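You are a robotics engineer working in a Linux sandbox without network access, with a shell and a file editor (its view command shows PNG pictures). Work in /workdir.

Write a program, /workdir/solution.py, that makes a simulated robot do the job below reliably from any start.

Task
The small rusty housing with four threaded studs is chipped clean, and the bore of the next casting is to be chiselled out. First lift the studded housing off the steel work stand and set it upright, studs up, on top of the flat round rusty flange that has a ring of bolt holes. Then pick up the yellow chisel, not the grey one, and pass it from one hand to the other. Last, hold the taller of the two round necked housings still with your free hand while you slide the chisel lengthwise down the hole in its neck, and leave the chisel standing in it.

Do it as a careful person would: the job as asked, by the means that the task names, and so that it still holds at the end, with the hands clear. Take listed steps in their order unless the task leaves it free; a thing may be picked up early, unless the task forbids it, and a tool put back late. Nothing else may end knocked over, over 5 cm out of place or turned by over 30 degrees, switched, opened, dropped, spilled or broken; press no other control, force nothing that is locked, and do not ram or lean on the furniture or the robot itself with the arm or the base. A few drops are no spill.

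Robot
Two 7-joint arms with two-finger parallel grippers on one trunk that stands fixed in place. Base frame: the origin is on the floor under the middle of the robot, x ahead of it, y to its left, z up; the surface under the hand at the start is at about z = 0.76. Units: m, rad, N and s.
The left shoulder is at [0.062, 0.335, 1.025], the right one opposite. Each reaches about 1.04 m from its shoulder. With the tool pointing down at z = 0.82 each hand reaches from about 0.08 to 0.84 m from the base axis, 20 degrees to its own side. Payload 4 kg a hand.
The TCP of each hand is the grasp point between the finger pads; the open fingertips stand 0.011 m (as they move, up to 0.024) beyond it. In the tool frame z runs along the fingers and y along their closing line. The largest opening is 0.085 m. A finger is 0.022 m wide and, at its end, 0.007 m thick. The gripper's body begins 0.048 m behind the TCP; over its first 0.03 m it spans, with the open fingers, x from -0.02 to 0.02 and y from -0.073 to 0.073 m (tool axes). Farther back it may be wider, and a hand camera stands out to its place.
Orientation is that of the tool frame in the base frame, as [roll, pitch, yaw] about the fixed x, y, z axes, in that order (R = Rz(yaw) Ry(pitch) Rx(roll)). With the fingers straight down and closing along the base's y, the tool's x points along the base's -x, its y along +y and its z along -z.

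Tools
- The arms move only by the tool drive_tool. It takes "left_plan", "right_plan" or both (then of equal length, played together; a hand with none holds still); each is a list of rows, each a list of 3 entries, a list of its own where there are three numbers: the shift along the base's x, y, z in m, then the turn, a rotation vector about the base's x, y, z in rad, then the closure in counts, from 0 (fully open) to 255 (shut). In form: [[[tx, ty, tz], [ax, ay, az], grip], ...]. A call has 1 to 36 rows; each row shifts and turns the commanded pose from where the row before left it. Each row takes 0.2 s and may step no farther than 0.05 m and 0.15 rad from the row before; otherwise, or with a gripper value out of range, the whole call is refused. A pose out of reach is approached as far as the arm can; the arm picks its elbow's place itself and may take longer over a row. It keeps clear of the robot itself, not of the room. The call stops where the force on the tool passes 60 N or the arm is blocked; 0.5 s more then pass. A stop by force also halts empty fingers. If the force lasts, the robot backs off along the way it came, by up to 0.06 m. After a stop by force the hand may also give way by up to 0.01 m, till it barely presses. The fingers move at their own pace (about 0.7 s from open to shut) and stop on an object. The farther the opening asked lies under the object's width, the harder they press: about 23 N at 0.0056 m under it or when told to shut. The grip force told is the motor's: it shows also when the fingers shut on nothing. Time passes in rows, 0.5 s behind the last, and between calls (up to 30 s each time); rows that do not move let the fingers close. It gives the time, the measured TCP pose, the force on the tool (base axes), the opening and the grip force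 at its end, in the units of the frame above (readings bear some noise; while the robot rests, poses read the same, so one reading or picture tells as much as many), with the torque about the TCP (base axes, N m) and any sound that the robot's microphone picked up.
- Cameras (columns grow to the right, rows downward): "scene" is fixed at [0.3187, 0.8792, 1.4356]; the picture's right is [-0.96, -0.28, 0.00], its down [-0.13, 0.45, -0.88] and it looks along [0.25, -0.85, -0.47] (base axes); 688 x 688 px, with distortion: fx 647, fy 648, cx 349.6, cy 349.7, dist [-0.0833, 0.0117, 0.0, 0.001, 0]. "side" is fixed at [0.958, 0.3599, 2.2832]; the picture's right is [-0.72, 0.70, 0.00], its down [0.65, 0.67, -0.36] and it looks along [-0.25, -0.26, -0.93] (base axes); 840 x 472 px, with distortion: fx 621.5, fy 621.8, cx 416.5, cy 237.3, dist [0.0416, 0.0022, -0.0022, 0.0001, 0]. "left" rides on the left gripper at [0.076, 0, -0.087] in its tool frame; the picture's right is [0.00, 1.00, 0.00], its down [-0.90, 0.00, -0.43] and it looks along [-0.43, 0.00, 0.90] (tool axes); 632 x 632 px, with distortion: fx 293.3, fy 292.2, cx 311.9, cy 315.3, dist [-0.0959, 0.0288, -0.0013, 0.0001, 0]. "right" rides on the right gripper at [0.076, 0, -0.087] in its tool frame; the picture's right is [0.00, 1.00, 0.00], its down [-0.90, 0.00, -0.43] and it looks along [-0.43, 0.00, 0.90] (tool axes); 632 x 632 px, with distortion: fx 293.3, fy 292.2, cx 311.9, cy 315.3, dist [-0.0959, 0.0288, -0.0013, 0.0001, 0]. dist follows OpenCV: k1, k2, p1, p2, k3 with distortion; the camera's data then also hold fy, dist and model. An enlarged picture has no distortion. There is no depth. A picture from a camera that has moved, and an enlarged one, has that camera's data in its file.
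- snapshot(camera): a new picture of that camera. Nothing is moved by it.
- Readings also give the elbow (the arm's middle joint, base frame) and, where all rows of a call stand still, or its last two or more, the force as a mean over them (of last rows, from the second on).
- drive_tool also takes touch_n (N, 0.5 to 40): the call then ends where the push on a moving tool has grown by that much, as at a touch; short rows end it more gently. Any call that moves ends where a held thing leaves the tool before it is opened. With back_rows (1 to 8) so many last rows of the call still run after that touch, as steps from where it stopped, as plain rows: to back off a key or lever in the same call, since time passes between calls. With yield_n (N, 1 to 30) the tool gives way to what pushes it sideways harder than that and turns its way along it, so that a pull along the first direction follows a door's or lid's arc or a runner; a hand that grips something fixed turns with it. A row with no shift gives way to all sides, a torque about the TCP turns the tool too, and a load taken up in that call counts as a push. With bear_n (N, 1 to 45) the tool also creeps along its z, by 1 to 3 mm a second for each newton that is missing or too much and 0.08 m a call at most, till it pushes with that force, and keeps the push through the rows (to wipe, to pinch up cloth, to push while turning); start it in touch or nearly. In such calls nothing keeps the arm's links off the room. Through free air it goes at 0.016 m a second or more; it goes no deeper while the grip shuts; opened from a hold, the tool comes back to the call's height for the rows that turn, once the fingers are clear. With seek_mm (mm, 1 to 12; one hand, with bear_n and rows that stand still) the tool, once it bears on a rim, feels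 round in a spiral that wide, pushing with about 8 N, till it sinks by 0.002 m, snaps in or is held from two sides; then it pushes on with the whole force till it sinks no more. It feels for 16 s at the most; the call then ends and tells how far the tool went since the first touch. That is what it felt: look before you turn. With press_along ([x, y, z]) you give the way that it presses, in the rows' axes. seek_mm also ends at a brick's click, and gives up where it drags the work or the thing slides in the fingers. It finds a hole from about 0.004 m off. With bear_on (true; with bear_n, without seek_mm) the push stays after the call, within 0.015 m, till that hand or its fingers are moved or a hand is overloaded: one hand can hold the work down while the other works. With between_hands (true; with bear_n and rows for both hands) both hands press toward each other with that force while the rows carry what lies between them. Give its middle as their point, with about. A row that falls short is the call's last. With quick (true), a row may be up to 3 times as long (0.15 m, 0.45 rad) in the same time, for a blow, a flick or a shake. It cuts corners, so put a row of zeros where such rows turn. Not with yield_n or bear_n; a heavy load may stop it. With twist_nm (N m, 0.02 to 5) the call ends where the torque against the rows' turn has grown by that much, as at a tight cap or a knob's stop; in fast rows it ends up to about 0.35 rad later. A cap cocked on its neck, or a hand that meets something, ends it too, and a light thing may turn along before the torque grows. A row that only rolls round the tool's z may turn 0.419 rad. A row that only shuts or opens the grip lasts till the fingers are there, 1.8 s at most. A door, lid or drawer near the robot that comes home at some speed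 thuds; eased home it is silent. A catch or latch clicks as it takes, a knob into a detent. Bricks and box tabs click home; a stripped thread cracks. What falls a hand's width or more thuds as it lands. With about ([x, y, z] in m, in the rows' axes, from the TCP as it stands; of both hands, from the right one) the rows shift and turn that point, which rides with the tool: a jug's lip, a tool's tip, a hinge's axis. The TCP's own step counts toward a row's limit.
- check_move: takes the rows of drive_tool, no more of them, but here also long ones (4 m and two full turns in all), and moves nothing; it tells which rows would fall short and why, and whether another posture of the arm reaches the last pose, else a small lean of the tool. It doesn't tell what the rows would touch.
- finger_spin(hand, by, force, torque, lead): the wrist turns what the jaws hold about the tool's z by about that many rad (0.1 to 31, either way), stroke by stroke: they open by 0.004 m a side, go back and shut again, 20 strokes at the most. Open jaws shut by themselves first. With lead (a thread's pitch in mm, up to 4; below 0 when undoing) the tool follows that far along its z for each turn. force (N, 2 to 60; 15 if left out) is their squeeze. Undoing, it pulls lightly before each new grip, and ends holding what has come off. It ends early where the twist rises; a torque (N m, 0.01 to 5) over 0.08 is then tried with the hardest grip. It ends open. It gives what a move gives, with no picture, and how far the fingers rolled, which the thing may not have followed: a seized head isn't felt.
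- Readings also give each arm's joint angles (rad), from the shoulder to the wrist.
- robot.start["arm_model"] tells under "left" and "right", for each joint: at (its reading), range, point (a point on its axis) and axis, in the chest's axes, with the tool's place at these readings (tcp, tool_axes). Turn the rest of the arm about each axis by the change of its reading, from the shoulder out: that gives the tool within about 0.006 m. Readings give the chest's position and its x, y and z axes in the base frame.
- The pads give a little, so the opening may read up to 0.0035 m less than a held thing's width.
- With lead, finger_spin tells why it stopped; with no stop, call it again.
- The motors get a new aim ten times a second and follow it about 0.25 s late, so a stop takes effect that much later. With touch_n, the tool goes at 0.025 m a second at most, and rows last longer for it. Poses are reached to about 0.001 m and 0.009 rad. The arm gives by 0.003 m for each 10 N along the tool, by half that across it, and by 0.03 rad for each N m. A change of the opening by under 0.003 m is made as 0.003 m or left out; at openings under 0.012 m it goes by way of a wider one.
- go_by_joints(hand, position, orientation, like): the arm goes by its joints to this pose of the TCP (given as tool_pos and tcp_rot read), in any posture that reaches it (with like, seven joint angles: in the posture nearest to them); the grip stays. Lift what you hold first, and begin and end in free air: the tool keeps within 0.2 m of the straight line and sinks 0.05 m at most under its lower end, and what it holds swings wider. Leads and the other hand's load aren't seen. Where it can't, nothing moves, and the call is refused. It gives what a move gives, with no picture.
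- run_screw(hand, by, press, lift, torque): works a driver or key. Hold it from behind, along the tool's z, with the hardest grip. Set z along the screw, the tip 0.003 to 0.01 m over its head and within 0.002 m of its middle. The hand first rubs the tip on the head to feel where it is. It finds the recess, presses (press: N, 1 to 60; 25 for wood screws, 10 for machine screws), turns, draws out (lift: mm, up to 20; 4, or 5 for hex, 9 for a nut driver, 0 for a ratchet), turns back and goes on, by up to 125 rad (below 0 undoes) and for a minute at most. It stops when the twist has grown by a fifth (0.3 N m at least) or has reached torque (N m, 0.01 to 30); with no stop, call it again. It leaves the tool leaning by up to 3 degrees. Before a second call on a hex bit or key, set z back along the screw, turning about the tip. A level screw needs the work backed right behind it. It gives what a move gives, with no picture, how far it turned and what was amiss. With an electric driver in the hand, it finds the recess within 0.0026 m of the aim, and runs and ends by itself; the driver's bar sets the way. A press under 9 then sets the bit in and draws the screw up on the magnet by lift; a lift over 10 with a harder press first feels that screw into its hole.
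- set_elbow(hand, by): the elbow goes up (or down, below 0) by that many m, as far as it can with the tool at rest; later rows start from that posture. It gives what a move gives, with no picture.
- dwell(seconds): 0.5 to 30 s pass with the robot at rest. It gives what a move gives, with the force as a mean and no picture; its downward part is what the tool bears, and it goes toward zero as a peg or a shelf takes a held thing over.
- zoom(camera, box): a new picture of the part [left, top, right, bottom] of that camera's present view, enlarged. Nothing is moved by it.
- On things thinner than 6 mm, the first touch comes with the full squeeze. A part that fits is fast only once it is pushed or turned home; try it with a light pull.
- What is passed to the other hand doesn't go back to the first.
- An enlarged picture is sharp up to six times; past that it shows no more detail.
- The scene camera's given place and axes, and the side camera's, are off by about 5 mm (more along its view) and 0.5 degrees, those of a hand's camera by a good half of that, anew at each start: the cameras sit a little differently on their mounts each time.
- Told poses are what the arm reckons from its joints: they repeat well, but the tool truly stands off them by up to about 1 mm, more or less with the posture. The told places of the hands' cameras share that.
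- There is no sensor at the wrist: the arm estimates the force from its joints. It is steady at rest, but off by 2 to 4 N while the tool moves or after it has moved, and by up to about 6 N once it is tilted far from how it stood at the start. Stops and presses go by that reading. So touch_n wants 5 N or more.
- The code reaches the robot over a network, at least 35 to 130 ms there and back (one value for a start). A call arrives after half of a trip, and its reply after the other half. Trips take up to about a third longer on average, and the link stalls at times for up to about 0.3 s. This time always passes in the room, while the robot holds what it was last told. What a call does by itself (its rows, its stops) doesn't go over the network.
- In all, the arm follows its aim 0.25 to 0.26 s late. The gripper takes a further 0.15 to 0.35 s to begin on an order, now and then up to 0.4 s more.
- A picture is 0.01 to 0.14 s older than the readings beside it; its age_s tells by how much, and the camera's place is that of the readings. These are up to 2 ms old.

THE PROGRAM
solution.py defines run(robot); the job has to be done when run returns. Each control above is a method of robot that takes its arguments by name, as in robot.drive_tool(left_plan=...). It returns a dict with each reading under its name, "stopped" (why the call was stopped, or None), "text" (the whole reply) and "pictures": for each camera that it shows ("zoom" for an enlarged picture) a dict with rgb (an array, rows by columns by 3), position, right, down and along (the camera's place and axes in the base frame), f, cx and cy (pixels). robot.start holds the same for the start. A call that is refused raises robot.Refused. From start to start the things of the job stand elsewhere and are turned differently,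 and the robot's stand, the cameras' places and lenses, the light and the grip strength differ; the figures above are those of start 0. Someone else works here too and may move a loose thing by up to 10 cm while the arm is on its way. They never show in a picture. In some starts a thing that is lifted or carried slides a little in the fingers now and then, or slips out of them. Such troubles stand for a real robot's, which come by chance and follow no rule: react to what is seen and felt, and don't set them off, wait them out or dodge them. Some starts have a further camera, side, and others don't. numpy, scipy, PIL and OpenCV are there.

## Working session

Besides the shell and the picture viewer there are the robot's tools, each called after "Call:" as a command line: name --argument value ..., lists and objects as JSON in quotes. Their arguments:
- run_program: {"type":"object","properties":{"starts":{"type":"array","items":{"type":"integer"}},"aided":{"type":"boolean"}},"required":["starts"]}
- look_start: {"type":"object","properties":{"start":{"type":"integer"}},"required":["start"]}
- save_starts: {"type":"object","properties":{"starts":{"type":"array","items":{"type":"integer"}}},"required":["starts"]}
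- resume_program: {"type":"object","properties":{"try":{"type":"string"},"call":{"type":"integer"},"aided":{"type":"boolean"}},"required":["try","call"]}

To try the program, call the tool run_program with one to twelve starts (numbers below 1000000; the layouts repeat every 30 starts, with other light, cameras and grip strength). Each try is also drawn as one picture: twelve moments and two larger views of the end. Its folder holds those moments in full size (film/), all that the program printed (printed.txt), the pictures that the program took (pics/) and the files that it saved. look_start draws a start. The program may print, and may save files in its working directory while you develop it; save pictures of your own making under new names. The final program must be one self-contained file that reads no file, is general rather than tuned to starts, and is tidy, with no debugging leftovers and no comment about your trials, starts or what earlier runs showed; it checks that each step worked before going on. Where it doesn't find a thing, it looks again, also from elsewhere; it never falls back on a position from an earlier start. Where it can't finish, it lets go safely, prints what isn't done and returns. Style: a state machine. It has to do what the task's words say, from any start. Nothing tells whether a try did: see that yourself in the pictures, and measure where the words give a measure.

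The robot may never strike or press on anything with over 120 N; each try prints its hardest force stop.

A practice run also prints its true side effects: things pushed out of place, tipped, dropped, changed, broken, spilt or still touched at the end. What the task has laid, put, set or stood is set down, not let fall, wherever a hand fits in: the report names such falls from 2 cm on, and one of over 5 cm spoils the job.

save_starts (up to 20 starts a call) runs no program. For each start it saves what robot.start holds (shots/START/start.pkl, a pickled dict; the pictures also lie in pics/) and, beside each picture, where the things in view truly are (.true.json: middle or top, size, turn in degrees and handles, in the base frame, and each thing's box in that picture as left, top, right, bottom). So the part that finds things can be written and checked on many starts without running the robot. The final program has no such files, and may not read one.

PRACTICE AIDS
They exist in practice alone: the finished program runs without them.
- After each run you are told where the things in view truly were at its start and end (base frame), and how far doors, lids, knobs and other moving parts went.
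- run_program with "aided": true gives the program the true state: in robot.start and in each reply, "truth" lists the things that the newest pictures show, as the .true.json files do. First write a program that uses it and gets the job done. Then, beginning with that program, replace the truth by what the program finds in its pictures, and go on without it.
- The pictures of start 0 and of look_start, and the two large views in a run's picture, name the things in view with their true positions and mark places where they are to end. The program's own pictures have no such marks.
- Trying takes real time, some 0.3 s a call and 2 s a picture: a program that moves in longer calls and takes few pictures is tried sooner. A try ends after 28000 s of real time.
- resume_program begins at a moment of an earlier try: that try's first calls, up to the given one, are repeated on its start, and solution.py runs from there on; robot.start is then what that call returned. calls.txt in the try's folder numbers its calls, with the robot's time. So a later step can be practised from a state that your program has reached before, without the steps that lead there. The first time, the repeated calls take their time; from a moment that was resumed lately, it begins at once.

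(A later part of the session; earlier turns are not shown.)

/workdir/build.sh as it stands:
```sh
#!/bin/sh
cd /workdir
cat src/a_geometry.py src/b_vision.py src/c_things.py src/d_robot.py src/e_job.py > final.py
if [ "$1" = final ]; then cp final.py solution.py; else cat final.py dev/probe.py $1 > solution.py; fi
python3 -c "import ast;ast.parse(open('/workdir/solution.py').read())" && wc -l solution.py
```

```bash
cd /workdir && cat src/b_vision.py src/c_things.py; cat lg
```

```text
# ---------------------------------------------------------------- pictures

EDGE, YELLOW, RUST, GREY, DARK, SEEN = range(6)


def gripper_hulls(p, R, opening):
    """Convex parts, as corner points, that together cover a gripper."""
    def slab(half_x, y0, y1, z):
        return grid([-half_x, half_x], [y0, y1], [z])

    half = opening / 2
    tip = fingertip(opening) + 0.002
    parts = [np.vstack([slab(0.021, -0.04, 0.04, -0.052), slab(0.04, -0.04, 0.04, -0.082)])]
    for side in (-1, 1):
        pad = slab(0.012, side * (half - 0.001), side * (half + 0.011), tip - 0.036)
        parts.append(np.vstack([pad, pad + 0.036 * UP]))
        parts.append(np.vstack([slab(0.016, side * (half - 0.001), side * (half + 0.02), tip - 0.044),
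                                slab(0.021, side * 0.004, side * 0.075, -0.075), pad]))
    return [p + part @ R.T for part in parts]


class View:
    """A picture freed of distortion, as maps of edges and colours; the grippers are blanked out."""

    def __init__(self, picture, hulls=()):
        self.eye = np.array(picture["position"], float)
        self.axes = np.array([picture["right"], picture["down"], picture["along"]], float)
        self.f = float(picture["f"])
        self.middle = np.array([picture["cx"], picture["cy"]], np.float32)
        rgb = np.ascontiguousarray(picture["rgb"])
        if picture.get("dist") is not None:
            ideal = np.array([[self.f, 0, self.middle[0]], [0, self.f, self.middle[1]], [0, 0, 1]])
            real = ideal.copy()
            real[1, 1] = picture.get("fy", self.f)
            rgb = cv2.undistort(rgb, real, np.array(picture["dist"], float), None, ideal)
        self.rgb = rgb
        clear = np.ones(rgb.shape[:2], np.uint8)
        for hull in hulls:
            seen = (hull - self.eye) @ self.axes.T
            if seen[:, 2].min() > 0.005:
                cv2.fillConvexPoly(clear, cv2.convexHull(self.pixels(seen).astype(np.int32)), 0)
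        self.sharp = self.measure(rgb) * clear[..., None]
        self.blurred = {}

    @staticmethod
    def measure(rgb):
        """Per pixel: the edge direction as a doubled angle, and how yellow, rusty, grey and dark it is."""
        def ramp(value, low, high):
            return np.clip((value - low) / (high - low), 0, 1)

        colour = cv2.GaussianBlur(rgb.astype(np.float32), (0, 0), 0.9)
        du, dv = (cv2.Sobel(np.sqrt(colour + 10), -1, *order, scale=1 / 8) for order in ((1, 0), (0, 1)))
        uu, vv, uv = (du * du).mean(-1), (dv * dv).mean(-1), (du * dv).mean(-1)
        strength = uu + vv + 0.06
        red, green, blue = cv2.split(colour)
        top = colour.max(-1)
        yellow = ramp((green - blue) / (top + 5), 0.34, 0.44)
        rust = ramp((red - green) / (top + 10), 0.14, 0.26) * (1 - yellow)
        grey = ramp((top - colour.min(-1)) / (top + 10), 0.40, 0.22)
        dark = ramp(top / np.percentile(top, 90), 0.45, 0.20)
        return np.dstack([(vv - uu) / strength, -2 * uv / strength, yellow, rust, grey, dark, np.ones_like(top)])

    def pixels(self, seen):
        return seen[..., :2] / np.maximum(seen[..., 2:], 1e-3) * self.f + self.middle

    def read(self, image, seen):
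        """The values of a map at a two-dimensional array of points given in the camera's axes."""
        where = np.clip(self.pixels(seen), -9, 9999).astype(np.float32)
        return cv2.remap(image, where, None, cv2.INTER_LINEAR)

    def maps(self, blur, near):
        """The maps, smeared by about blur metres for a thing at near."""
        octave = int(np.clip(round(np.log2(self.f * blur / length(near - self.eye))), -1, 5))
        if octave not in self.blurred:
            self.blurred[octave] = cv2.GaussianBlur(self.sharp, (0, 0), 2.0 ** octave)
        return self.blurred[octave]

    def colour(self, channel, points, blur):
        """How much of a colour lies at each point, and whether this view shows the point at all."""
        seen = (points - self.eye) @ self.axes.T
        image = np.dstack([self.maps(blur, points.mean(0))[..., channel + 1], self.sharp[..., SEEN + 1]])
        parts = np.array_split(seen, len(seen) // 30000 + 1)
        return np.vstack([self.read(image, part[None])[0] for part in parts]).T


# ---------------------------------------------------------------- models

Found = namedtuple("Found", "at R score")


class Model:
    """Samples on a thing's outline and faces, each with the edge or colour expected there.

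    A sample has a place, the direction of its edge, a sideways offset as seen from the camera
    (the outline of a rod), a facing (it is hidden when that points away) and a weight.
    """

    def __init__(self, *groups):
        table = np.vstack(groups).astype(np.float32)
        self.place, self.along, self.facing = table[:, 0:3], table[:, 3:6], table[:, 6:9]
        self.offset = table[:, 9]
        self.weight = table[:, 10:]

    def score(self, view, at, R, blur):
        """How well each of many poses agrees with the view."""
        image = view.maps(blur, at.mean(0))
        total = []
        for first in range(0, len(at), 2000):
            frame = (view.axes @ R[first:first + 2000]).transpose(0, 2, 1).astype(np.float32)
            shift = ((at[first:first + 2000] - view.eye) @ view.axes.T).astype(np.float32)
            seen, along = self.place @ frame + shift[:, None], self.along @ frame
            side = np.cross(along, seen)
            values = view.read(image, seen + side * (self.offset / np.sqrt((side * side).sum(-1) + 1e-12))[..., None])
            du, dv = side[..., 1], -side[..., 0]
            values[..., 1] = (values[..., 0] * (du * du - dv * dv) + values[..., 1] * 2 * du * dv) / (du * du + dv * dv + 1e-12)
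            shown = ((self.facing @ frame) * seen).sum(-1) <= 0
            total.append(((values[..., 1:] * self.weight).sum(-1) * shown).sum(-1))
        return np.concatenate(total)


def samples(place, along, facing, offset, channel, weight, par=0.0):
    """Rows for a Model. A sample that is in sight counts against it when it reads less than par."""
    weights = weight / len(place) * (np.eye(6)[channel] - par * np.eye(6)[SEEN])
    columns = [place, along, facing, np.reshape(offset, (-1, 1)), weights]
    return np.hstack([np.broadcast_to(c, (len(place), np.shape(c)[-1])) for c in columns])


def circle(radius, z, channel, weight, count=24, facing=0):
    out = np.array([heading(a) for a in np.arange(count) * 2 * np.pi / count])
    return samples(out * radius + z * UP, np.cross(UP, out), out * facing, 0.0, channel, weight)


def rod(heights, offsets, channel, weight, middle=(0, 0), par=0.0):
    table = grid([middle[0]], [middle[1]], heights, offsets)
    return samples(table[:, :3], UP, np.zeros(3), table[:, 3], channel, weight, par)


def edge(start, end, weight, count=10):
    return samples(np.linspace(start, end, count + 2)[1:-1], unit(np.subtract(end, start)), np.zeros(3), 0.0, EDGE, weight)


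def agreement(model, views, at, R, blur):
    return sum(model.score(view, at, R, blur) for view in views)


def refine(model, views, at, R, freedom, blurs):
    """Climb to the best pose nearby. The rows of freedom are the likely steps, as shift and turn.

    The score that comes back is the mean over the two views that agree best.
    """
    random = np.random.default_rng(0)
    count = len(freedom)
    mean, spread = np.zeros(count), np.eye(count)
    for blur in blurs:
        spread = spread + np.eye(count) * (0.5 * blur / blurs[0]) ** 2
        for _ in range(4):
            trials = random.multivariate_normal(mean, spread, 50 * count)
            steps = trials @ freedom
            scores = agreement(model, views, at + steps[:, :3], turn(steps[:, 3:]) @ R, blur)
            best = trials[np.argsort(-scores)[:6 * count]]
            spread = 0.3 * spread + 0.7 * (best - mean).T @ (best - mean) / len(best)
            mean = best.mean(0)
    step = mean @ freedom
    at, R = at + step[:3], turn(step[3:]) @ R
    scores = sorted(float(model.score(view, at[None], R[None], blurs[-1])[0]) for view in views)
    return Found(at, R, float(np.mean(scores[-2:])))


def freedom(shifts, shift, turns=(), angle=0.0):
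    none = np.zeros(3)
    return np.array([np.r_[shift * v, none] for v in shifts] + [np.r_[none, angle * v] for v in turns])

# The studded housing, from the middle of its upper face; x points through a window between two ribs.
STUDS = [0.040 * heading(rad(a))[:2] for a in (45, 135, 225, 315)]
RING = Model(circle(RING_RADIUS, 0, EDGE, 1.0), circle(RING_BORE, 0, EDGE, 0.7, 16),
             circle(0.012, 0, DARK, 0.2, 4), circle(0.04, 0, DARK, -0.2, 8))
HOUSING = Model(
    circle(RING_RADIUS, 0, EDGE, 1.0, 48), circle(RING_BORE, 0, EDGE, 0.6, 32),
    circle(RING_RADIUS, -RING_THICKNESS, EDGE, 0.6, 32, facing=1),
    circle(0.054, RING_THICKNESS - HOUSING_HEIGHT, EDGE, 0.5, 32, facing=1),
    circle(0.054, -HOUSING_HEIGHT, EDGE, 0.5, 32, facing=1),
    *[rod(np.linspace(0.005, 0.02, 5), [-0.0036, 0.0036], EDGE, 0.2, stud) for stud in STUDS],
    *[rod(np.linspace(0.006, 0.021, 5), [0], GREY, 0.2, stud) for stud in STUDS])

# The flange, from the middle of its upper face.
FLANGE = Model(
    circle(FLANGE_RADIUS, 0, EDGE, 1.0, 40), circle(FLANGE_BORE, 0, EDGE, 0.8),
    circle(FLANGE_RADIUS, -FLANGE_HEIGHT, EDGE, 0.5, facing=1),
    circle(0.043, 0, RUST, 0.3, 12), circle(0.065, 0, RUST, 0.3, 12), circle(0.015, 0, RUST, -0.5, 8),
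    circle(0.043, 0, DARK, -0.3, 12), circle(0.09, -FLANGE_HEIGHT, RUST, -0.3, 12))

# A necked housing, from the middle of the mouth of its bore.
MOUTH = Model(
    circle(NECK_BORE, 0, EDGE, 1.0), circle(NECK_RADIUS, 0, EDGE, 0.6),
    circle(0.013, 0, DARK, 0.8, 8), circle(0.022, 0, GREY, 0.4, 12), circle(0.025, 0, DARK, -0.8, 12),
    circle(0.04, -0.04, RUST, 0.4, 8))

# The chisel, from its middle; z points to the cutting edge, and the paint is worn off the blade.
ACROSS, CORE = [-0.007, -0.0035, 0, 0.0035, 0.007], [-0.003, 0, 0.003]
CHISEL = Model(
    rod(np.linspace(-0.086, 0.036, 24), ACROSS, YELLOW, 3.5, par=0.3),
    rod([-0.086, -0.082, -0.078], ACROSS, YELLOW, 0.6, par=0.3),
    rod(np.linspace(0.042, 0.084, 10), CORE, YELLOW, 1.0, par=0.05),
    rod([-0.092, -0.096], ACROSS, YELLOW, -0.6),
    rod([-0.092, -0.096], ACROSS, GREY, 0.3),
    rod([-0.14, -0.125, -0.11, 0.105, 0.12, 0.135], CORE, YELLOW, -3.0),
    rod(np.linspace(-0.09, 0.09, 18), [-0.016, 0.016], YELLOW, -2.0),
    rod(np.linspace(-0.096, 0.04, 20), [-0.0115, 0.0115], EDGE, 0.8, par=0.2),
    rod([-0.089], ACROSS, EDGE, -0.2))


def stand_edges(out):
    """The edges of one side of the work stand, from the middle of its top."""
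    middle, half = out * STAND_HALF, np.cross(UP, out) * STAND_HALF
    return [edge(middle - half, middle + half, 0.5, 14),
            edge(middle + half - 0.03 * UP, middle + half - STAND_HEIGHT * UP, 0.15, 6),
            samples(np.linspace(0.9 * middle - 0.9 * half, 0.9 * middle + 0.9 * half, 6), UP, np.zeros(3), 0.0, RUST, 0.1, 0.5)]


STAND = Model(*[part for out in (X, Y, -X, -Y) for part in stand_edges(out)])


def pad_edges(side):
    """The edges of a fully open finger pad that its own camera sees, in the tool frame."""
    face, inner, outer = side * 0.043, side * 0.0457, side * 0.051
    top, bottom, root, tip = 0.0093, -0.0106, -0.026, 0.011
    return [edge([top, inner, root], [top, inner, tip], 1.0), edge([top, outer, root], [top, outer, tip], 0.8),
            edge([top, inner, root], [top, outer, root], 0.5, 5), edge([top, face, tip], [top, outer, tip], 0.5, 5),
            edge([bottom, face, root], [bottom, face, tip], 1.0), edge([top, face, tip], [bottom, face, tip], 0.6)]


PADS = Model(*pad_edges(-1), *pad_edges(1))


# ---------------------------------------------------------------- finding the things

def lattice(low, high, step):
    return grid(*[np.arange(a, b + step / 2, step) for a, b in zip(low, high)])


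def coloured(views, places, channel, blur, least, seen_by=1):
    """Those places that enough views show, and show in this colour."""
    amount, shown = sum(view.colour(channel, places, blur) for view in views)
    return places[(shown > seen_by - 0.5) & (amount > least * shown)]


def candidates(model, views, places, turns, blur, count, apart):
    """The best few poses among all places in all turns, at least apart from each other."""
    at, R = np.repeat(places, len(turns), axis=0), np.tile(turns, (len(places), 1, 1))
    scores = agreement(model, views, at, R, blur) if len(at) else np.zeros(0)
    picked = []
    while len(at) and len(picked) < count:
        best = scores.argmax()
        picked.append((at[best], R[best]))
        far = np.linalg.norm(at - at[best], axis=1) > apart
        at, R, scores = at[far], R[far], scores[far]
    return picked


def best_of(finds, least):
    best = max(finds, key=lambda found: found.score, default=None)
    return best if best and best.score >= least else None


def leanings(*rings):
    """Upright, and count ways of leaning by each angle."""
    return np.array([np.eye(3)] + [turn(heading(2 * np.pi * k / count) * angle)
                                   for angle, count in rings for k in range(count)])


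def mount_error(picture, p, R):
    """How far a hand's camera sits off its told place, in the tool frame: the open pads show it."""
    views = [View(picture)]
    (at, _), = candidates(PADS, views, p + lattice([-0.009] * 3, [0.009] * 3, 0.001), R[None], 0.0005, 1, 1)
    pads = refine(PADS, views, at, R, freedom((X, Y, UP), 0.001), (0.0005, 0.0002))
    return (p - pads.at) @ R if pads.score > 4 else np.zeros(3)


def fit_housing(views, at, R):
    """The whole pose of the studded housing, given its upper ring roughly."""
    ring = refine(RING, views, at, R, freedom((X, Y, UP), 0.008, (X, Y), 0.2), (0.004, 0.002))
    turns = ring.R @ turn(np.outer(rad(np.arange(0, 90, 3)), UP))
    (at, R), = candidates(HOUSING, views, ring.at[None], turns, 0.002, 1, 1)
    return refine(HOUSING, views, at, R, freedom((X, Y, UP), 0.003, (X, Y, UP), 0.06), (0.002, 0.001, 0.0005))


def find_housing(views, low, high, tries):
    places = coloured(views, lattice(low, high, 0.01), RUST, 0.015, 0.4, 2)
    starts = candidates(RING, views, places, leanings((0.45, 8)), 0.004, tries, 0.025)
    return best_of([fit_housing(views, at, R) for at, R in starts], 1.45)


def find_stand(views, near):
    middle = at_height(near, TABLE + STAND_HEIGHT)
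    places = middle + lattice([-0.14, -0.14, 0], [0.14, 0.14, 0], 0.01)
    starts = candidates(STAND, views, places, turn(np.outer(rad(np.arange(0, 90, 4)), UP)), 0.006, 3, 0.03)
    loose = freedom((X, Y), 0.008, (UP,), 0.04)
    return best_of([refine(STAND, views, at, R, loose, (0.004, 0.002)) for at, R in starts], 0.5)


def find_flange(views, low, high, least, apart_from=()):
    places = lattice(at_height(low, TABLE + FLANGE_HEIGHT), at_height(high, TABLE + FLANGE_HEIGHT), 0.008)
    for other in apart_from:
        places = places[np.linalg.norm((places - other)[:, :2], axis=1) > 0.1]
    starts = candidates(FLANGE, views, coloured(views, places, RUST, 0.04, 0.15), leanings(), 0.005, 3, 0.03)
    loose = freedom((X, Y), 0.006)
    return best_of([refine(FLANGE, views, at, R, loose, (0.004, 0.002, 0.001)) for at, R in starts], least)


def find_mouths(views, low, high):
    """The mouths of necked housings in a box, the clearest first."""
    places = coloured(views, lattice(low, high, 0.008), DARK, 0.008, 0.25, min(2, len(views)))
    loose = freedom((X, Y, UP) if high[2] > low[2] else (X, Y), 0.005)
    finds = [refine(MOUTH, views, at, R, loose, (0.003, 0.0015, 0.0008))
             for at, R in candidates(MOUTH, views, places, leanings(), 0.004, 6, 0.05)]
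    mouths = []
    for found in sorted(finds, key=lambda found: -found.score):
        if found.score > 2.0 and all(length((found.at - other.at)[:2]) > 0.1 for other in mouths):
            mouths.append(found)
    return mouths


def fit_chisel(views, at, R, shifts, turns, slide=0.1, either_way=True):
    """The chisel near a pose: first its line, then where along it and which way round it lies."""
    at, R, _ = refine(CHISEL, views, at, R, freedom(shifts, 0.008, turns, 0.1), (0.005, 0.0025))
    places = at + np.outer(np.arange(-slide, slide, 0.002), R[:, 2])
    finds = []
    for way in (R, R @ turn(X * np.pi))[:1 + either_way]:
        (start, _), = candidates(CHISEL, views, places, way[None], 0.0015, 1, 1)
        finds.append(refine(CHISEL, views, start, way, freedom(shifts, 0.002, turns, 0.02), (0.0015, 0.001)))
    return best_of(finds, -np.inf)


def rod_starts(views, places, directions, seen_by):
    places = coloured(views, places, YELLOW, 0.012, 0.15, seen_by)
    return candidates(CHISEL, views, places, np.array([turn_onto(UP, d) for d in directions]), 0.006, 2, 0.05)


def chisel_points(chisel):
    return chisel.at + np.outer(np.linspace(-0.5, 0.5, 15) * CHISEL_LENGTH, chisel.R[:, 2])


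def chisel_gap(chisel, blocks):
    return min(block.distance(chisel_points(chisel)).min() for block in blocks) - CHISEL_WIDTH / 2


def find_flat_chisel(views):
    lying = UP * CHISEL_WIDTH / 2
    level = [heading(a) for a in rad(np.arange(0, 360, 12))]
    starts = rod_starts(views, lattice(WORK_LOW + lying, WORK_HIGH + lying, 0.01), level, 1)
    return best_of([fit_chisel(views, at, R, (X, Y), (UP,)) for at, R in starts], 1.3)


def find_propped_chisel(views, blocks):
    """The chisel at any slope, resting on one of the blocks."""
    places = lattice(WORK_LOW + UP * CHISEL_WIDTH / 2, WORK_HIGH + 0.11 * UP, 0.012)
    places = places[np.min([block.distance(places) for block in blocks], axis=0) < 0.1]
    sloping = [turn(UP * az) @ turn(Y * slope) @ X for az, slope in rad(grid(np.arange(0, 360, 15), np.arange(-60, 61, 20)))]
    fits = [fit_chisel(views, at, R, (X, Y, UP), R.T[:2]) for at, R in rod_starts(views, places, sloping, 2)]
    return best_of([fit for fit in fits
                    if chisel_gap(fit, blocks) < 0.015 and chisel_points(fit)[:, 2].min() > TABLE - 0.003], 1.3)


def find_loose_chisel(views, blocks):
    """The chisel wherever it has come to rest; it counts as lying flat unless the views clearly say otherwise."""
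    flat = find_flat_chisel(views)
    if flat and chisel_gap(flat, blocks) > 0.03:
        return flat
    propped = find_propped_chisel(views, blocks)
    if not (flat and propped):
        return flat or propped
    flat_fit, propped_fit = agreement(CHISEL, views, np.array([flat.at, propped.at]), np.array([flat.R, propped.R]), 0.001)
    return propped if propped_fit > 1.1 * flat_fit else flat


def refind_chisel(views, known):
    """The chisel at the height and slope that it had, wherever it has gone within a hand's length."""
    places = known.at + lattice([-0.13, -0.13, 0], [0.13, 0.13, 0], 0.008)
    directions = turn(np.outer(rad(np.arange(0, 360, 10)), UP)) @ known.R[:, 2]
    return best_of([fit_chisel(views, at, R, (X, Y), (UP,)) for at, R in rod_starts(views, places, directions, 1)], 1.2)
#!/bin/sh
# lg RUN FROMPATTERN [N]  : compact log from the first line that matches
awk -v p="$2" 'f||$0~p{f=1;print}' /workdir/runs/$1/log.txt | sed -E 's/ e\[[^]]*\]//; s/array//g; s/stopped in row ([0-9]+) \([a-z]+ hand\): the force on the tool.*/TOUCH\1/; s/\([0-9.]+s\)$//; s/, /,/g' | { if [ -z "$Q" ]; then sed -E 's/ q\[[^]]*\]//'; else cat; fi; } | grep -v 'snapshot\|zoom' | head -${3:-60} | cut -c1-230
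```

```bash
cd /workdir && ./build.sh
```

```text
1346 solution.py
```

Call:
run_program --starts '[0,6,10,13,15,18,20]' --aided true

```text
start 0: the program did not end by itself; ended at 27 s after 12 calls; force stops 0; side effects: none; picture: runs/011_start0/film.png
truly, at the start (base frame, m): studded suction housing middle [0.873, 0.053, 1.022], turned -87.0 degrees; adapter flange middle [0.693, -0.411, 0.775], turned -82.0 degrees; yellow cold chisel middle [0.443, -0.293, 0.771], turned -104.0 degrees; tall bearing housing middle [0.744, 0.363, 0.819], turned -65.0 degrees; tall housing bush top [0.744, 0.363, 0.76], turned -90.0 degrees
truly, at the end (base frame, m): studded suction housing middle [0.873, 0.053, 1.022], turned -87.0 degrees; adapter flange middle [0.693, -0.411, 0.775], turned -82.0 degrees; yellow cold chisel middle [0.443, -0.293, 0.771], turned -104.0 degrees; tall bearing housing middle [0.744, 0.363, 0.819], turned -65.0 degrees; tall housing bush top [0.744, 0.363, 0.76], turned -90.0 degrees; lattice gate middle [0.476, -0.636, 1.183], turned to 0.0 degrees (shut 32.0, open -35.0); slatted gate leaf middle [0.364, -0.691, 1.186], turned to 0.0 degrees (shut 0.0, open 170.0); short bearing housing middle [0.605, 0.411, 0.794], turned -43.0 degrees
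truly, parts that move: lattice gate turns from 32 (shut) to -35 (open) degrees: 0 at the start, 0 to 0 on the way, 0 at the end; slatted gate leaf turns from 0 (shut) to 170 (open) degrees: 0 at the start, 0 to 0 on the way, 0 at the end

start 6: the program ran to its end; ended at 266 s after 119 calls; force stops 0; side effects: none; picture: runs/011_start6/film.png
truly, at the start (base frame, m): studded suction housing middle [0.872, 0.003, 1.022], turned -87.0 degrees; adapter flange middle [0.693, -0.461, 0.775], turned -82.0 degrees; yellow cold chisel middle [0.537, -0.222, 0.771], turned 179.0 degrees; tall bearing housing middle [0.744, 0.313, 0.819], turned -65.0 degrees; tall housing bush top [0.744, 0.313, 0.76], turned -90.0 degrees
truly, at the end (base frame, m): studded suction housing middle [0.696, -0.459, 0.827], turned -136.0 degrees; adapter flange middle [0.693, -0.461, 0.775], turned -82.0 degrees; yellow cold chisel middle [0.743, 0.313, 0.858], turned 38.0 degrees; tall bearing housing middle [0.742, 0.313, 0.819], turned -65.0 degrees; tall housing bush top [0.742, 0.313, 0.76], turned -90.0 degrees; scale flake middle [0.806, 0.132, 0.967], turned -70.0 degrees; short bearing housing middle [0.605, 0.361, 0.794], turned -43.0 degrees; scale flake middle [0.848, 0.138, 0.967], turned 20.0 degrees; steel work stand middle [0.87, 0.042, 0.892], turned -75.0 degrees; rust flake middle [0.551, 0.619, 0.762], turned 103.0 degrees; rust flake middle [1.013, 0.264, 0.762], turned 87.0 degrees
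truly, parts that move: lattice gate turns from 32 (shut) to -35 (open) degrees: 0 at the start, 0 to 0 on the way, 0 at the end; slatted gate leaf turns from 0 (shut) to 170 (open) degrees: 0 at the start, 0 to 0 on the way, 0 at the end
265.8 The job is done.
repeats {'grip_housing': 2, 'lift_housing': 2, 'set_housing': 2, 'check_housing': 2}

start 10: the program ran to its end; ended at 807 s after 286 calls; force stops 0; side effects: gate was changed; picture: runs/011_start10/film.png
truly, at the start (base frame, m): studded suction housing middle [0.873, 0.053, 1.022], turned -87.0 degrees; adapter flange middle [0.693, -0.411, 0.775], turned -82.0 degrees; yellow cold chisel middle [0.454, -0.299, 0.771], turned 130.0 degrees; tall bearing housing middle [0.744, 0.363, 0.819], turned -65.0 degrees; tall housing bush top [0.744, 0.363, 0.76], turned -90.0 degrees
truly, at the end (base frame, m): studded suction housing middle [0.703, -0.41, 0.827], turned -134.0 degrees; adapter flange middle [0.693, -0.411, 0.775], turned -82.0 degrees; yellow cold chisel middle [0.701, 0.427, 0.796], turned -130.0 degrees; tall bearing housing middle [0.745, 0.363, 0.819], turned -65.0 degrees; tall housing bush top [0.745, 0.363, 0.76], turned -90.0 degrees; lattice gate middle [0.485, -0.685, 1.183], turned to 12.4 degrees (shut 32.0, open -35.0); slatted gate leaf middle [0.387, -0.763, 1.186], turned to 0.0 degrees (shut 0.0, open 170.0); short bearing housing middle [0.605, 0.411, 0.794], turned -43.0 degrees
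truly, parts that move: lattice gate turns from 32 (shut) to -35 (open) degrees: 0 at the start, 0 to 12.4 on the way, 12.4 at the end; slatted gate leaf turns from 0 (shut) to 170 (open) degrees: 0 at the start, 0 to 0 on the way, 0 at the end
150.5 grip_chisel: the chisel slipped out of the right hand
230.7 hold_casting: the chisel slipped out of the left hand
238.2 OUT OF REACH recover
242.8 OUT OF REACH recover
245.3 OUT OF REACH find_chisel
250.7 find_chisel: the right arm stopped (right hand): the arm was blocked; the commanded pose is now the measured one
797.8 Giving up: find_chisel does not succeed.
807.2 Not done: stand the chisel in the tall housing's bore.
repeats {'grip_chisel': 12, 'find_chisel': 12, 'recover': 3}

start 13: the program ran to its end; ended at 612 s after 183 calls; force stops 0; side effects: studded suction housing was let fall 4 cm into its place; picture: runs/011_start13/film.png
truly, at the start (base frame, m): studded suction housing middle [0.872, 0.003, 1.022], turned -87.0 degrees; adapter flange middle [0.693, -0.461, 0.775], turned -82.0 degrees; yellow cold chisel middle [0.444, -0.368, 0.771], turned -62.0 degrees; tall bearing housing middle [0.744, 0.313, 0.819], turned -65.0 degrees; tall housing bush top [0.744, 0.313, 0.76], turned -90.0 degrees
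truly, at the end (base frame, m): studded suction housing middle [0.721, -0.468, 0.839], turned -109.0 degrees; adapter flange middle [0.693, -0.461, 0.775], turned -82.0 degrees; yellow cold chisel middle [0.444, -0.368, 0.771], turned -62.0 degrees; tall bearing housing middle [0.744, 0.313, 0.819], turned -65.0 degrees; tall housing bush top [0.744, 0.313, 0.76], turned -90.0 degrees; lattice gate middle [0.476, -0.686, 1.183], turned to 0.0 degrees (shut 32.0, open -35.0); slatted gate leaf middle [0.364, -0.741, 1.186], turned to 0.0 degrees (shut 0.0, open 170.0); short bearing housing middle [0.605, 0.361, 0.794], turned -43.0 degrees; rust flake middle [0.551, 0.619, 0.762], turned 103.0 degrees; swarf crumb middle [0.615, -0.559, 0.762], turned 10.0 degrees; rusty wire offcut middle [0.611, -0.585, 0.761], turned -112.0 degrees; rusty wire offcut middle [0.651, -0.547, 0.761], turned 168.0 degrees
truly, parts that move: lattice gate turns from 32 (shut) to -35 (open) degrees: 0 at the start, 0 to 0 on the way, 0 at the end; slatted gate leaf turns from 0 (shut) to 170 (open) degrees: 0 at the start, 0 to 0 on the way, 0 at the end
70.4 set_housing: the right arm stopped in row 6 (right hand): the arm was blocked (forearm on something outside); the commanded pose is now the measured o
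79.4 set_housing: the right arm stopped in row 3 (right hand): the arm was blocked (forearm on something outside); the commanded pose is now the measured o
84.8 set_housing: the housing slipped out of the right hand
612.1 Giving up: survey does not succeed.
612.1 Not done: set the studded housing on the flange.
612.1 Not done: pass the yellow chisel from hand to hand.
612.1 Not done: stand the chisel in the tall housing's bore.
repeats {'survey': 12, 'grip_housing': 3, 'set_housing': 3, 'recover': 3}

start 15: the program ran to its end; ended at 312 s after 103 calls; force stops 0; side effects: studded suction housing was let fall 3 cm into its place; picture: runs/011_start15/film.png
truly, at the start (base frame, m): studded suction housing middle [0.873, 0.103, 1.022], turned -87.0 degrees; adapter flange middle [0.693, -0.361, 0.775], turned -82.0 degrees; yellow cold chisel middle [0.634, -0.106, 0.771], turned -72.0 degrees; tall bearing housing middle [0.744, 0.413, 0.819], turned -65.0 degrees; tall housing bush top [0.744, 0.413, 0.76], turned -90.0 degrees
truly, at the end (base frame, m): studded suction housing middle [0.569, -0.221, 0.797], turned -147.0 degrees; adapter flange middle [0.693, -0.361, 0.775], turned -82.0 degrees; yellow cold chisel middle [0.634, -0.106, 0.771], turned -72.0 degrees; tall bearing housing middle [0.744, 0.413, 0.819], turned -65.0 degrees; tall housing bush top [0.744, 0.413, 0.76], turned -90.0 degrees; lattice gate middle [0.476, -0.586, 1.183], turned to 0.0 degrees (shut 32.0, open -35.0); slatted gate leaf middle [0.364, -0.641, 1.186], turned to 0.0 degrees (shut 0.0, open 170.0); short bearing housing middle [0.605, 0.461, 0.794], turned -43.0 degrees; swarf crumb middle [0.618, -0.441, 0.762], turned 110.0 degrees
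truly, parts that move: lattice gate turns from 32 (shut) to -35 (open) degrees: 0 at the start, 0 to 0 on the way, 0 at the end; slatted gate leaf turns from 0 (shut) to 170 (open) degrees: 0 at the start, 0 to 0 on the way, 0 at the end
302.5 Giving up: check_housing does not succeed.
312.3 Not done: set the studded housing on the flange.
312.3 Not done: pass the yellow chisel from hand to hand.
312.3 Not done: stand the chisel in the tall housing's bore.
repeats {'check_housing': 12}

start 18: the program ran to its end; ended at 706 s after 225 calls; force stops 0; side effects: none; picture: runs/011_start18/film.png
truly, at the start (base frame, m): studded suction housing middle [0.923, 0.053, 1.022], turned -87.0 degrees; adapter flange middle [0.743, -0.411, 0.775], turned -82.0 degrees; yellow cold chisel middle [0.596, -0.052, 0.771], turned 141.0 degrees; tall bearing housing middle [0.794, 0.363, 0.819], turned -65.0 degrees; tall housing bush top [0.794, 0.363, 0.76], turned -90.0 degrees
truly, at the end (base frame, m): studded suction housing middle [0.691, -0.409, 0.827], turned -96.0 degrees; adapter flange middle [0.743, -0.411, 0.775], turned -82.0 degrees; yellow cold chisel middle [0.596, -0.052, 0.771], turned 141.0 degrees; tall bearing housing middle [0.794, 0.363, 0.819], turned -65.0 degrees; tall housing bush top [0.794, 0.363, 0.76], turned -90.0 degrees; lattice gate middle [0.526, -0.636, 1.183], turned to 0.0 degrees (shut 32.0, open -35.0); slatted gate leaf middle [0.414, -0.691, 1.186], turned to 0.0 degrees (shut 0.0, open 170.0); short bearing housing middle [0.655, 0.411, 0.794], turned -43.0 degrees; swarf crumb middle [0.665, -0.509, 0.762], turned 10.0 degrees; rusty wire offcut middle [0.661, -0.535, 0.761], turned -112.0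 degrees
truly, parts that move: lattice gate turns from 32 (shut) to -35 (open) degrees: 0 at the start, 0 to 0 on the way, 0 at the end; slatted gate leaf turns from 0 (shut) to 170 (open) degrees: 0 at the start, 0 to 0 on the way, 0 at the end
238.6 grip_housing: go_by_joints was refused: it found no way there; nothing moved
705.8 Giving up: survey does not succeed.
705.8 Not done: set the studded housing on the flange.
705.8 Not done: pass the yellow chisel from hand to hand.
705.8 Not done: stand the chisel in the tall housing's bore.
repeats {'survey': 12, 'grip_housing': 4, 'lift_housing': 2, 'set_housing': 2, 'check_housing': 2}

start 20: the program ran to its end; ended at 256 s after 105 calls; force stops 0; side effects: none; picture: runs/011_start20/film.png
truly, at the start (base frame, m): studded suction housing middle [0.873, 0.103, 1.022], turned -87.0 degrees; adapter flange middle [0.693, -0.361, 0.775], turned -82.0 degrees; yellow cold chisel middle [0.46, 0.032, 0.771], turned -43.0 degrees; tall bearing housing middle [0.744, 0.413, 0.819], turned -65.0 degrees; tall housing bush top [0.744, 0.413, 0.76], turned -90.0 degrees
truly, at the end (base frame, m): studded suction housing middle [0.69, -0.359, 0.827], turned -134.0 degrees; adapter flange middle [0.693, -0.361, 0.775], turned -82.0 degrees; yellow cold chisel middle [0.744, 0.416, 0.858], turned 47.0 degrees; tall bearing housing middle [0.743, 0.412, 0.819], turned -69.0 degrees; scale flake middle [0.806, 0.232, 0.967], turned -70.0 degrees; scale flake middle [0.848, 0.238, 0.967], turned 20.0 degrees; short bearing housing middle [0.605, 0.461, 0.794], turned -43.0 degrees; steel work stand middle [0.87, 0.142, 0.892], turned -75.0 degrees; rust flake middle [0.551, 0.719,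 0.762], turned 103.0 degrees; rust flake middle [1.013, 0.364, 0.762], turned 87.0 degrees
truly, parts that move: lattice gate turns from 32 (shut) to -35 (open) degrees: 0 at the start, 0 to 0 on the way, 0 at the end; slatted gate leaf turns from 0 (shut) to 170 (open) degrees: 0 at the start, 0 to 0 on the way, 0 at the end
255.1 The job is done.
repeats {'grip_chisel': 2}
```

```bash
cd /workdir && ls runs/011_start0; cat runs/011_start0/printed.txt | tail -20; ./lg 011_start0 'survey' 30; cat runs/011_start0/calls.txt | cut -c1-150
```

```text
calls.txt
film
film.png
log.txt
pics
printed.txt
shots.pkl
solution.py
== survey
#1 9.2 go_by left [0.621,0.167,1.214] F[0.7,-0.8,-0.8] w0.0853  
#3 11.2 go_by left [0.488,0.266,1.215] F[1.6,-0.7,-0.6] w0.0853  
#5 14.4 go_by left [0.455,0.463,1.166] F[2.4,-2.0,-0.5] w0.0853  
#7 22.6 go_by right [0.674,-0.161,1.214] F[-2.2,1.0,0.4] w0.0853  
#9 24.3 go_by right [0.54,-0.194,1.217] F[0.0,-1.8,-0.5] w0.0853  
#11 27.0 go_by right [0.438,-0.368,1.167] F[1.5,1.6,-1.4] w0.0853  
   find_mouths -> [0.605 0.41  0.829] z[0. 0. 1.] s2.95 ; [0.742 0.363 0.881] z[0. 0. 1.] s2.75 | true [0.744,0.363,0.819] y-65.0 t0 
   find_flange -> [ 0.691 -0.409  0.79 ] z[0. 0. 1.] s1.80 | true [0.693,-0.411,0.775] y-82.0 t0 
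1 9.2 s go_by_joints
2 9.4 s snapshot
3 11.2 s go_by_joints
4 11.3 s snapshot
5 14.4 s go_by_joints
6 14.5 s snapshot
7 22.6 s go_by_joints
8 22.7 s snapshot
9 24.3 s go_by_joints
10 24.4 s snapshot
11 27.0 s go_by_joints
12 27.1 s snapshot
```

```bash
cd /workdir && ./lg 011_start6 '== survey' 90
```

```text
== survey
#1 9.3 go_by left [0.621,0.167,1.215] F[0.2,-2.5,0.3] w0.0853  
#3 11.7 go_by left [0.489,0.267,1.215] F[1.4,-1.6,1.5] w0.0853  
#5 14.8 go_by left [0.455,0.462,1.166] F[1.8,-3.0,0.8] w0.0853  
#7 22.8 go_by right [0.674,-0.161,1.215] F[-0.3,-1.0,-0.5] w0.0853  
#9 24.6 go_by right [0.541,-0.193,1.217] F[-0.4,-1.0,-0.1] w0.0853  
#11 27.2 go_by right [0.437,-0.368,1.168] F[0.8,-1.2,-0.6] w0.0853  
   find_mouths -> [0.603 0.362 0.828] z[0. 0. 1.] s2.92 ; [0.741 0.314 0.879] z[0. 0. 1.] s2.71 | true [0.744,0.313,0.819] y-65.0 t0 
   find_flange -> [ 0.697 -0.458  0.79 ] z[0. 0. 1.] s1.52 | true [0.693,-0.461,0.775] y-82.0 t0 
   find_housing -> [0.877 0.006 1.036] z[0.45 0.14 0.88] s2.12 | true [0.872,0.003,1.022] y-87.0 t25 
   find_stand -> [0.872 0.043 0.955] z[0. 0. 1.] s1.06 | true [0.87,0.042,0.892] y-75.0 t0 
   find_flat_chisel -> [ 0.541 -0.221  0.771] z[-1.   -0.02  0.  ] s3.77 | true [0.537,-0.222,0.771] y179.0 t0 
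== grip_housing
#13 58.0 drive[1] right [0.437,-0.368,1.168] F[0.9,-1.1,-0.5] w0.0853  
#14 61.7 go_by right [0.806,-0.076,1.167] F[0.9,-0.5,-0.7] w0.0853  
#16 67.2 go_by right [0.769,0.014,1.166] F[0.4,-2.4,0.1] w0.0853  
   find_housing -> [0.879 0.006 1.037] z[0.38 0.1  0.92] s2.06 | true [0.872,0.003,1.022] y-87.0 t25 
#18 72.7 go_by right [0.74,-0.031,1.138] F[1.0,-0.9,0.2] w0.0853  
#19 74.2 drive[1] right [0.74,-0.03,1.138] F[0.9,-1.0,0.6] w0.026  
#20 75.8 drive[5] right [0.792,-0.014,1.071] F[1.0,-2.0,1.3] w0.026  
   refine housing [0.882 0.007 1.036] z[0.38 0.1  0.92] s1.37
#22 78.9 drive[11] touch right [0.837,0.0,1.049] F[-4.1,-2.4,1.3] w0.0265  
#23 80.2 drive[1] right [0.837,0.0,1.051] F[-0.6,-1.3,3.3] w0.0088  
== lift_housing
#24 82.8 drive[6] right [0.819,-0.006,1.091] F[0.1,-0.4,-9.1] w0.0088  
#25 84.1 drive[4] right [0.763,-0.03,1.106] F[2.1,-1.2,-9.4] w0.0088  
#26 90.6 drive[7] right [0.601,-0.04,1.106] F[0.6,-2.5,-7.3] w0.0088  
== set_housing
#27 93.9 drive[14] right [0.577,-0.416,0.998] F[0.5,-2.1,-6.9] w0.0088  
   find_flange -> [ 0.693 -0.458  0.79 ] z[0. 0. 1.] s1.13 | true [0.693,-0.461,0.775] y-82.0 t0 
#29 96.2 drive[6] right [0.662,-0.43,0.879] F[0.6,-1.8,-6.3] w0.0088  
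   refine housing [ 0.716 -0.479  0.883] z[-0.  0.  1.] s0.61
   sight_housing -> None held [(([ 0.716,-0.479, 0.883]),([-0., 0., 1.]),'in tool',([-0.015, 0.005, 0.071]),([ 0.  , 1.  ,-0.01]))] | true [0.696,-0.458,0.867] y-135.0 t1
#31 97.8 drive[4] right [0.642,-0.41,0.855] F[1.4,-3.2,-6.7] w0.0088  
#32 100.6 drive[14] touch right [0.643,-0.41,0.838] F[0.0,-2.0,-1.3] w0.0088  TOUCH11
#33 102.7 drive[1] right [0.642,-0.41,0.837] F[0.0,-2.3,2.6] w0.0265  
#34 103.8 drive[3] right [0.603,-0.388,0.838] F[2.3,-3.6,2.6] w0.0265  
#35 105.7 drive[5] right [0.585,-0.378,0.998] F[-1.4,-3.7,1.8] w0.0265  
== check_housing
#36 107.3 drive[1] right [0.585,-0.378,0.997] F[1.0,-1.4,1.5] w0.0853  
#37 108.5 drive[3] right [0.586,-0.377,1.101] F[-0.2,-2.6,0.7] w0.0853  
#38 115.2 go_by right [0.555,-0.425,1.089] F[0.7,-2.0,1.0] w0.0853  
#40 118.3 go_by right [0.597,-0.363,1.092] F[-1.2,-3.1,1.0] w0.0853  
   find_housing -> [ 0.678 -0.436  0.846] z[0.   0.02 1.  ] s1.93 | true [0.676,-0.438,0.827] y-135.0 t0 
== grip_housing
#42 120.8 drive[1] right [0.596,-0.363,1.092] F[-1.3,-3.1,1.0] w0.0853  
#43 125.1 go_by right [0.554,-0.422,0.987] F[0.8,-1.3,-0.1] w0.0853  
#45 130.1 go_by right [0.57,-0.359,0.99] F[1.0,-3.5,2.4] w0.0853  
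   find_housing -> [ 0.676 -0.437  0.845] z[-0.02  0.01  1.  ] s1.74 | true [0.676,-0.438,0.827] y-135.0 t0 
#47 135.3 go_by right [0.529,-0.346,0.877] F[1.1,-4.1,0.4] w0.0853  
#48 136.8 drive[1] right [0.529,-0.346,0.877] F[1.1,-3.9,0.4] w0.026  
#49 138.4 drive[5] right [0.595,-0.384,0.838] F[-0.3,-0.6,2.1] w0.026  
   refine housing [ 0.676 -0.434  0.842] z[-0.02  0.01  1.  ] s1.23
#51 141.4 drive[11] touch right [0.642,-0.412,0.84] F[-0.8,-2.0,1.4] w0.026  
#52 143.5 drive[1] right [0.642,-0.411,0.838] F[-0.8,-3.1,0.9] w0.0088  
== lift_housing
#53 145.4 drive[6] right [0.612,-0.394,0.87] F[1.2,-2.3,-6.7] w0.0088  
#54 146.8 drive[4] right [0.553,-0.386,0.884] F[2.4,-3.7,-6.0] w0.0088  
#55 150.5 drive[12] right [0.6,-0.04,0.884] F[1.4,-2.1,-6.7] w0.0088  
== set_housing
#56 154.6 drive[14] right [0.579,-0.417,0.998] F[0.1,-3.4,-5.8] w0.0088  
   find_flange -> [ 0.693 -0.458  0.79 ] z[0. 0. 1.] s1.15 | true [0.693,-0.461,0.775] y-82.0 t0 
#58 157.6 drive[6] right [0.663,-0.432,0.879] F[0.4,-3.1,-6.0] w0.0088  
   refine housing [ 0.716 -0.479  0.884] z[-0.  0.  1.] s0.59
   sight_housing -> None held [(([ 0.696,-0.458, 0.884]),([-0., 0., 1.]),'in tool',([-0.006, 0.004, 0.042]),([ 0.  , 1.  ,-0.01]))] | true [0.696,-0.459,0.867] y-136.0 t1
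#60 159.1 drive[3] right [0.662,-0.433,0.854] F[0.0,-1.4,-5.3] w0.0088  
#61 162.0 drive[14] touch right [0.663,-0.432,0.838] F[0.2,-3.2,-0.9] w0.0088  TOUCH12
#62 164.3 drive[1] right [0.662,-0.432,0.837] F[-0.2,-1.9,1.9] w0.0265  
#63 165.5 drive[3] right [0.623,-0.41,0.837] F[1.7,-2.9,2.0] w0.0265  
#64 167.2 drive[5] right [0.605,-0.399,0.997] F[0.1,-2.7,0.9] w0.0265  
== check_housing
#65 168.7 drive[1] right [0.606,-0.4,0.997] F[0.9,-1.4,1.9] w0.0853  
#66 170.0 drive[3] right [0.606,-0.399,1.1] F[-0.3,-1.7,0.2] w0.0853  
#67 174.8 go_by right [0.498,-0.424,1.122] F[1.0,-2.7,1.6] w0.0853  
#69 181.2 go_by right [0.54,-0.328,1.124] F[-0.5,-1.9,-0.5] w0.0853  
   find_housing -> [ 0.697 -0.457  0.845] z[-0.02  0.02  1.  ] s1.92 | true [0.696,-0.459,0.827] y-136.0 t0 
== grip_chisel
#71 187.1 go_by right [0.54,-0.22,1.099] F[-0.3,-2.2,0.2] w0.0853  
#72 188.4 drive[1] right [0.541,-0.22,1.1] F[-0.1,-1.8,-0.7] w0.044  
#73 190.2 drive[6] right [0.541,-0.22,0.876] F[-0.6,-0.6,-0.3] w0.044  
   refind_chisel -> [ 0.539 -0.221  0.771] z[-1. -0.  0.] s3.82 | true [0.537,-0.222,0.771] y179.0 t0 
#75 192.2 drive[3] right [0.539,-0.222,0.826] F[0.4,-1.3,1.3] w0.044  
#76 194.5 drive[8] touch right [0.54,-0.221,0.785] F[-0.2,-2.6,0.9] w0.044  
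   refind_chisel -> [ 0.54  -0.222  0.771] z[-1.  0.  0.] s3.78 | true [0.537,-0.222,0.771] y179.0 t0 
#78 196.9 drive[1] right [0.54,-0.221,0.786] F[-0.4,-3.0,1.0] w0.022  
#79 198.4 drive[5] right [0.54,-0.221,0.855] F[0.3,-0.4,-7.2] w0.022  
#80 199.4 drive[2] right [0.54,-0.221,0.921] F[0.5,1.2,-4.9] w0.022  
== raise_chisel
#81 201.9 drive[9] right [0.502,0.032,0.919] F[1.0,-0.7,-4.4] w0.022  
#82 205.0 go_by right [0.502,0.031,0.92] F[-1.5,1.0,-3.9] w0.022  
```

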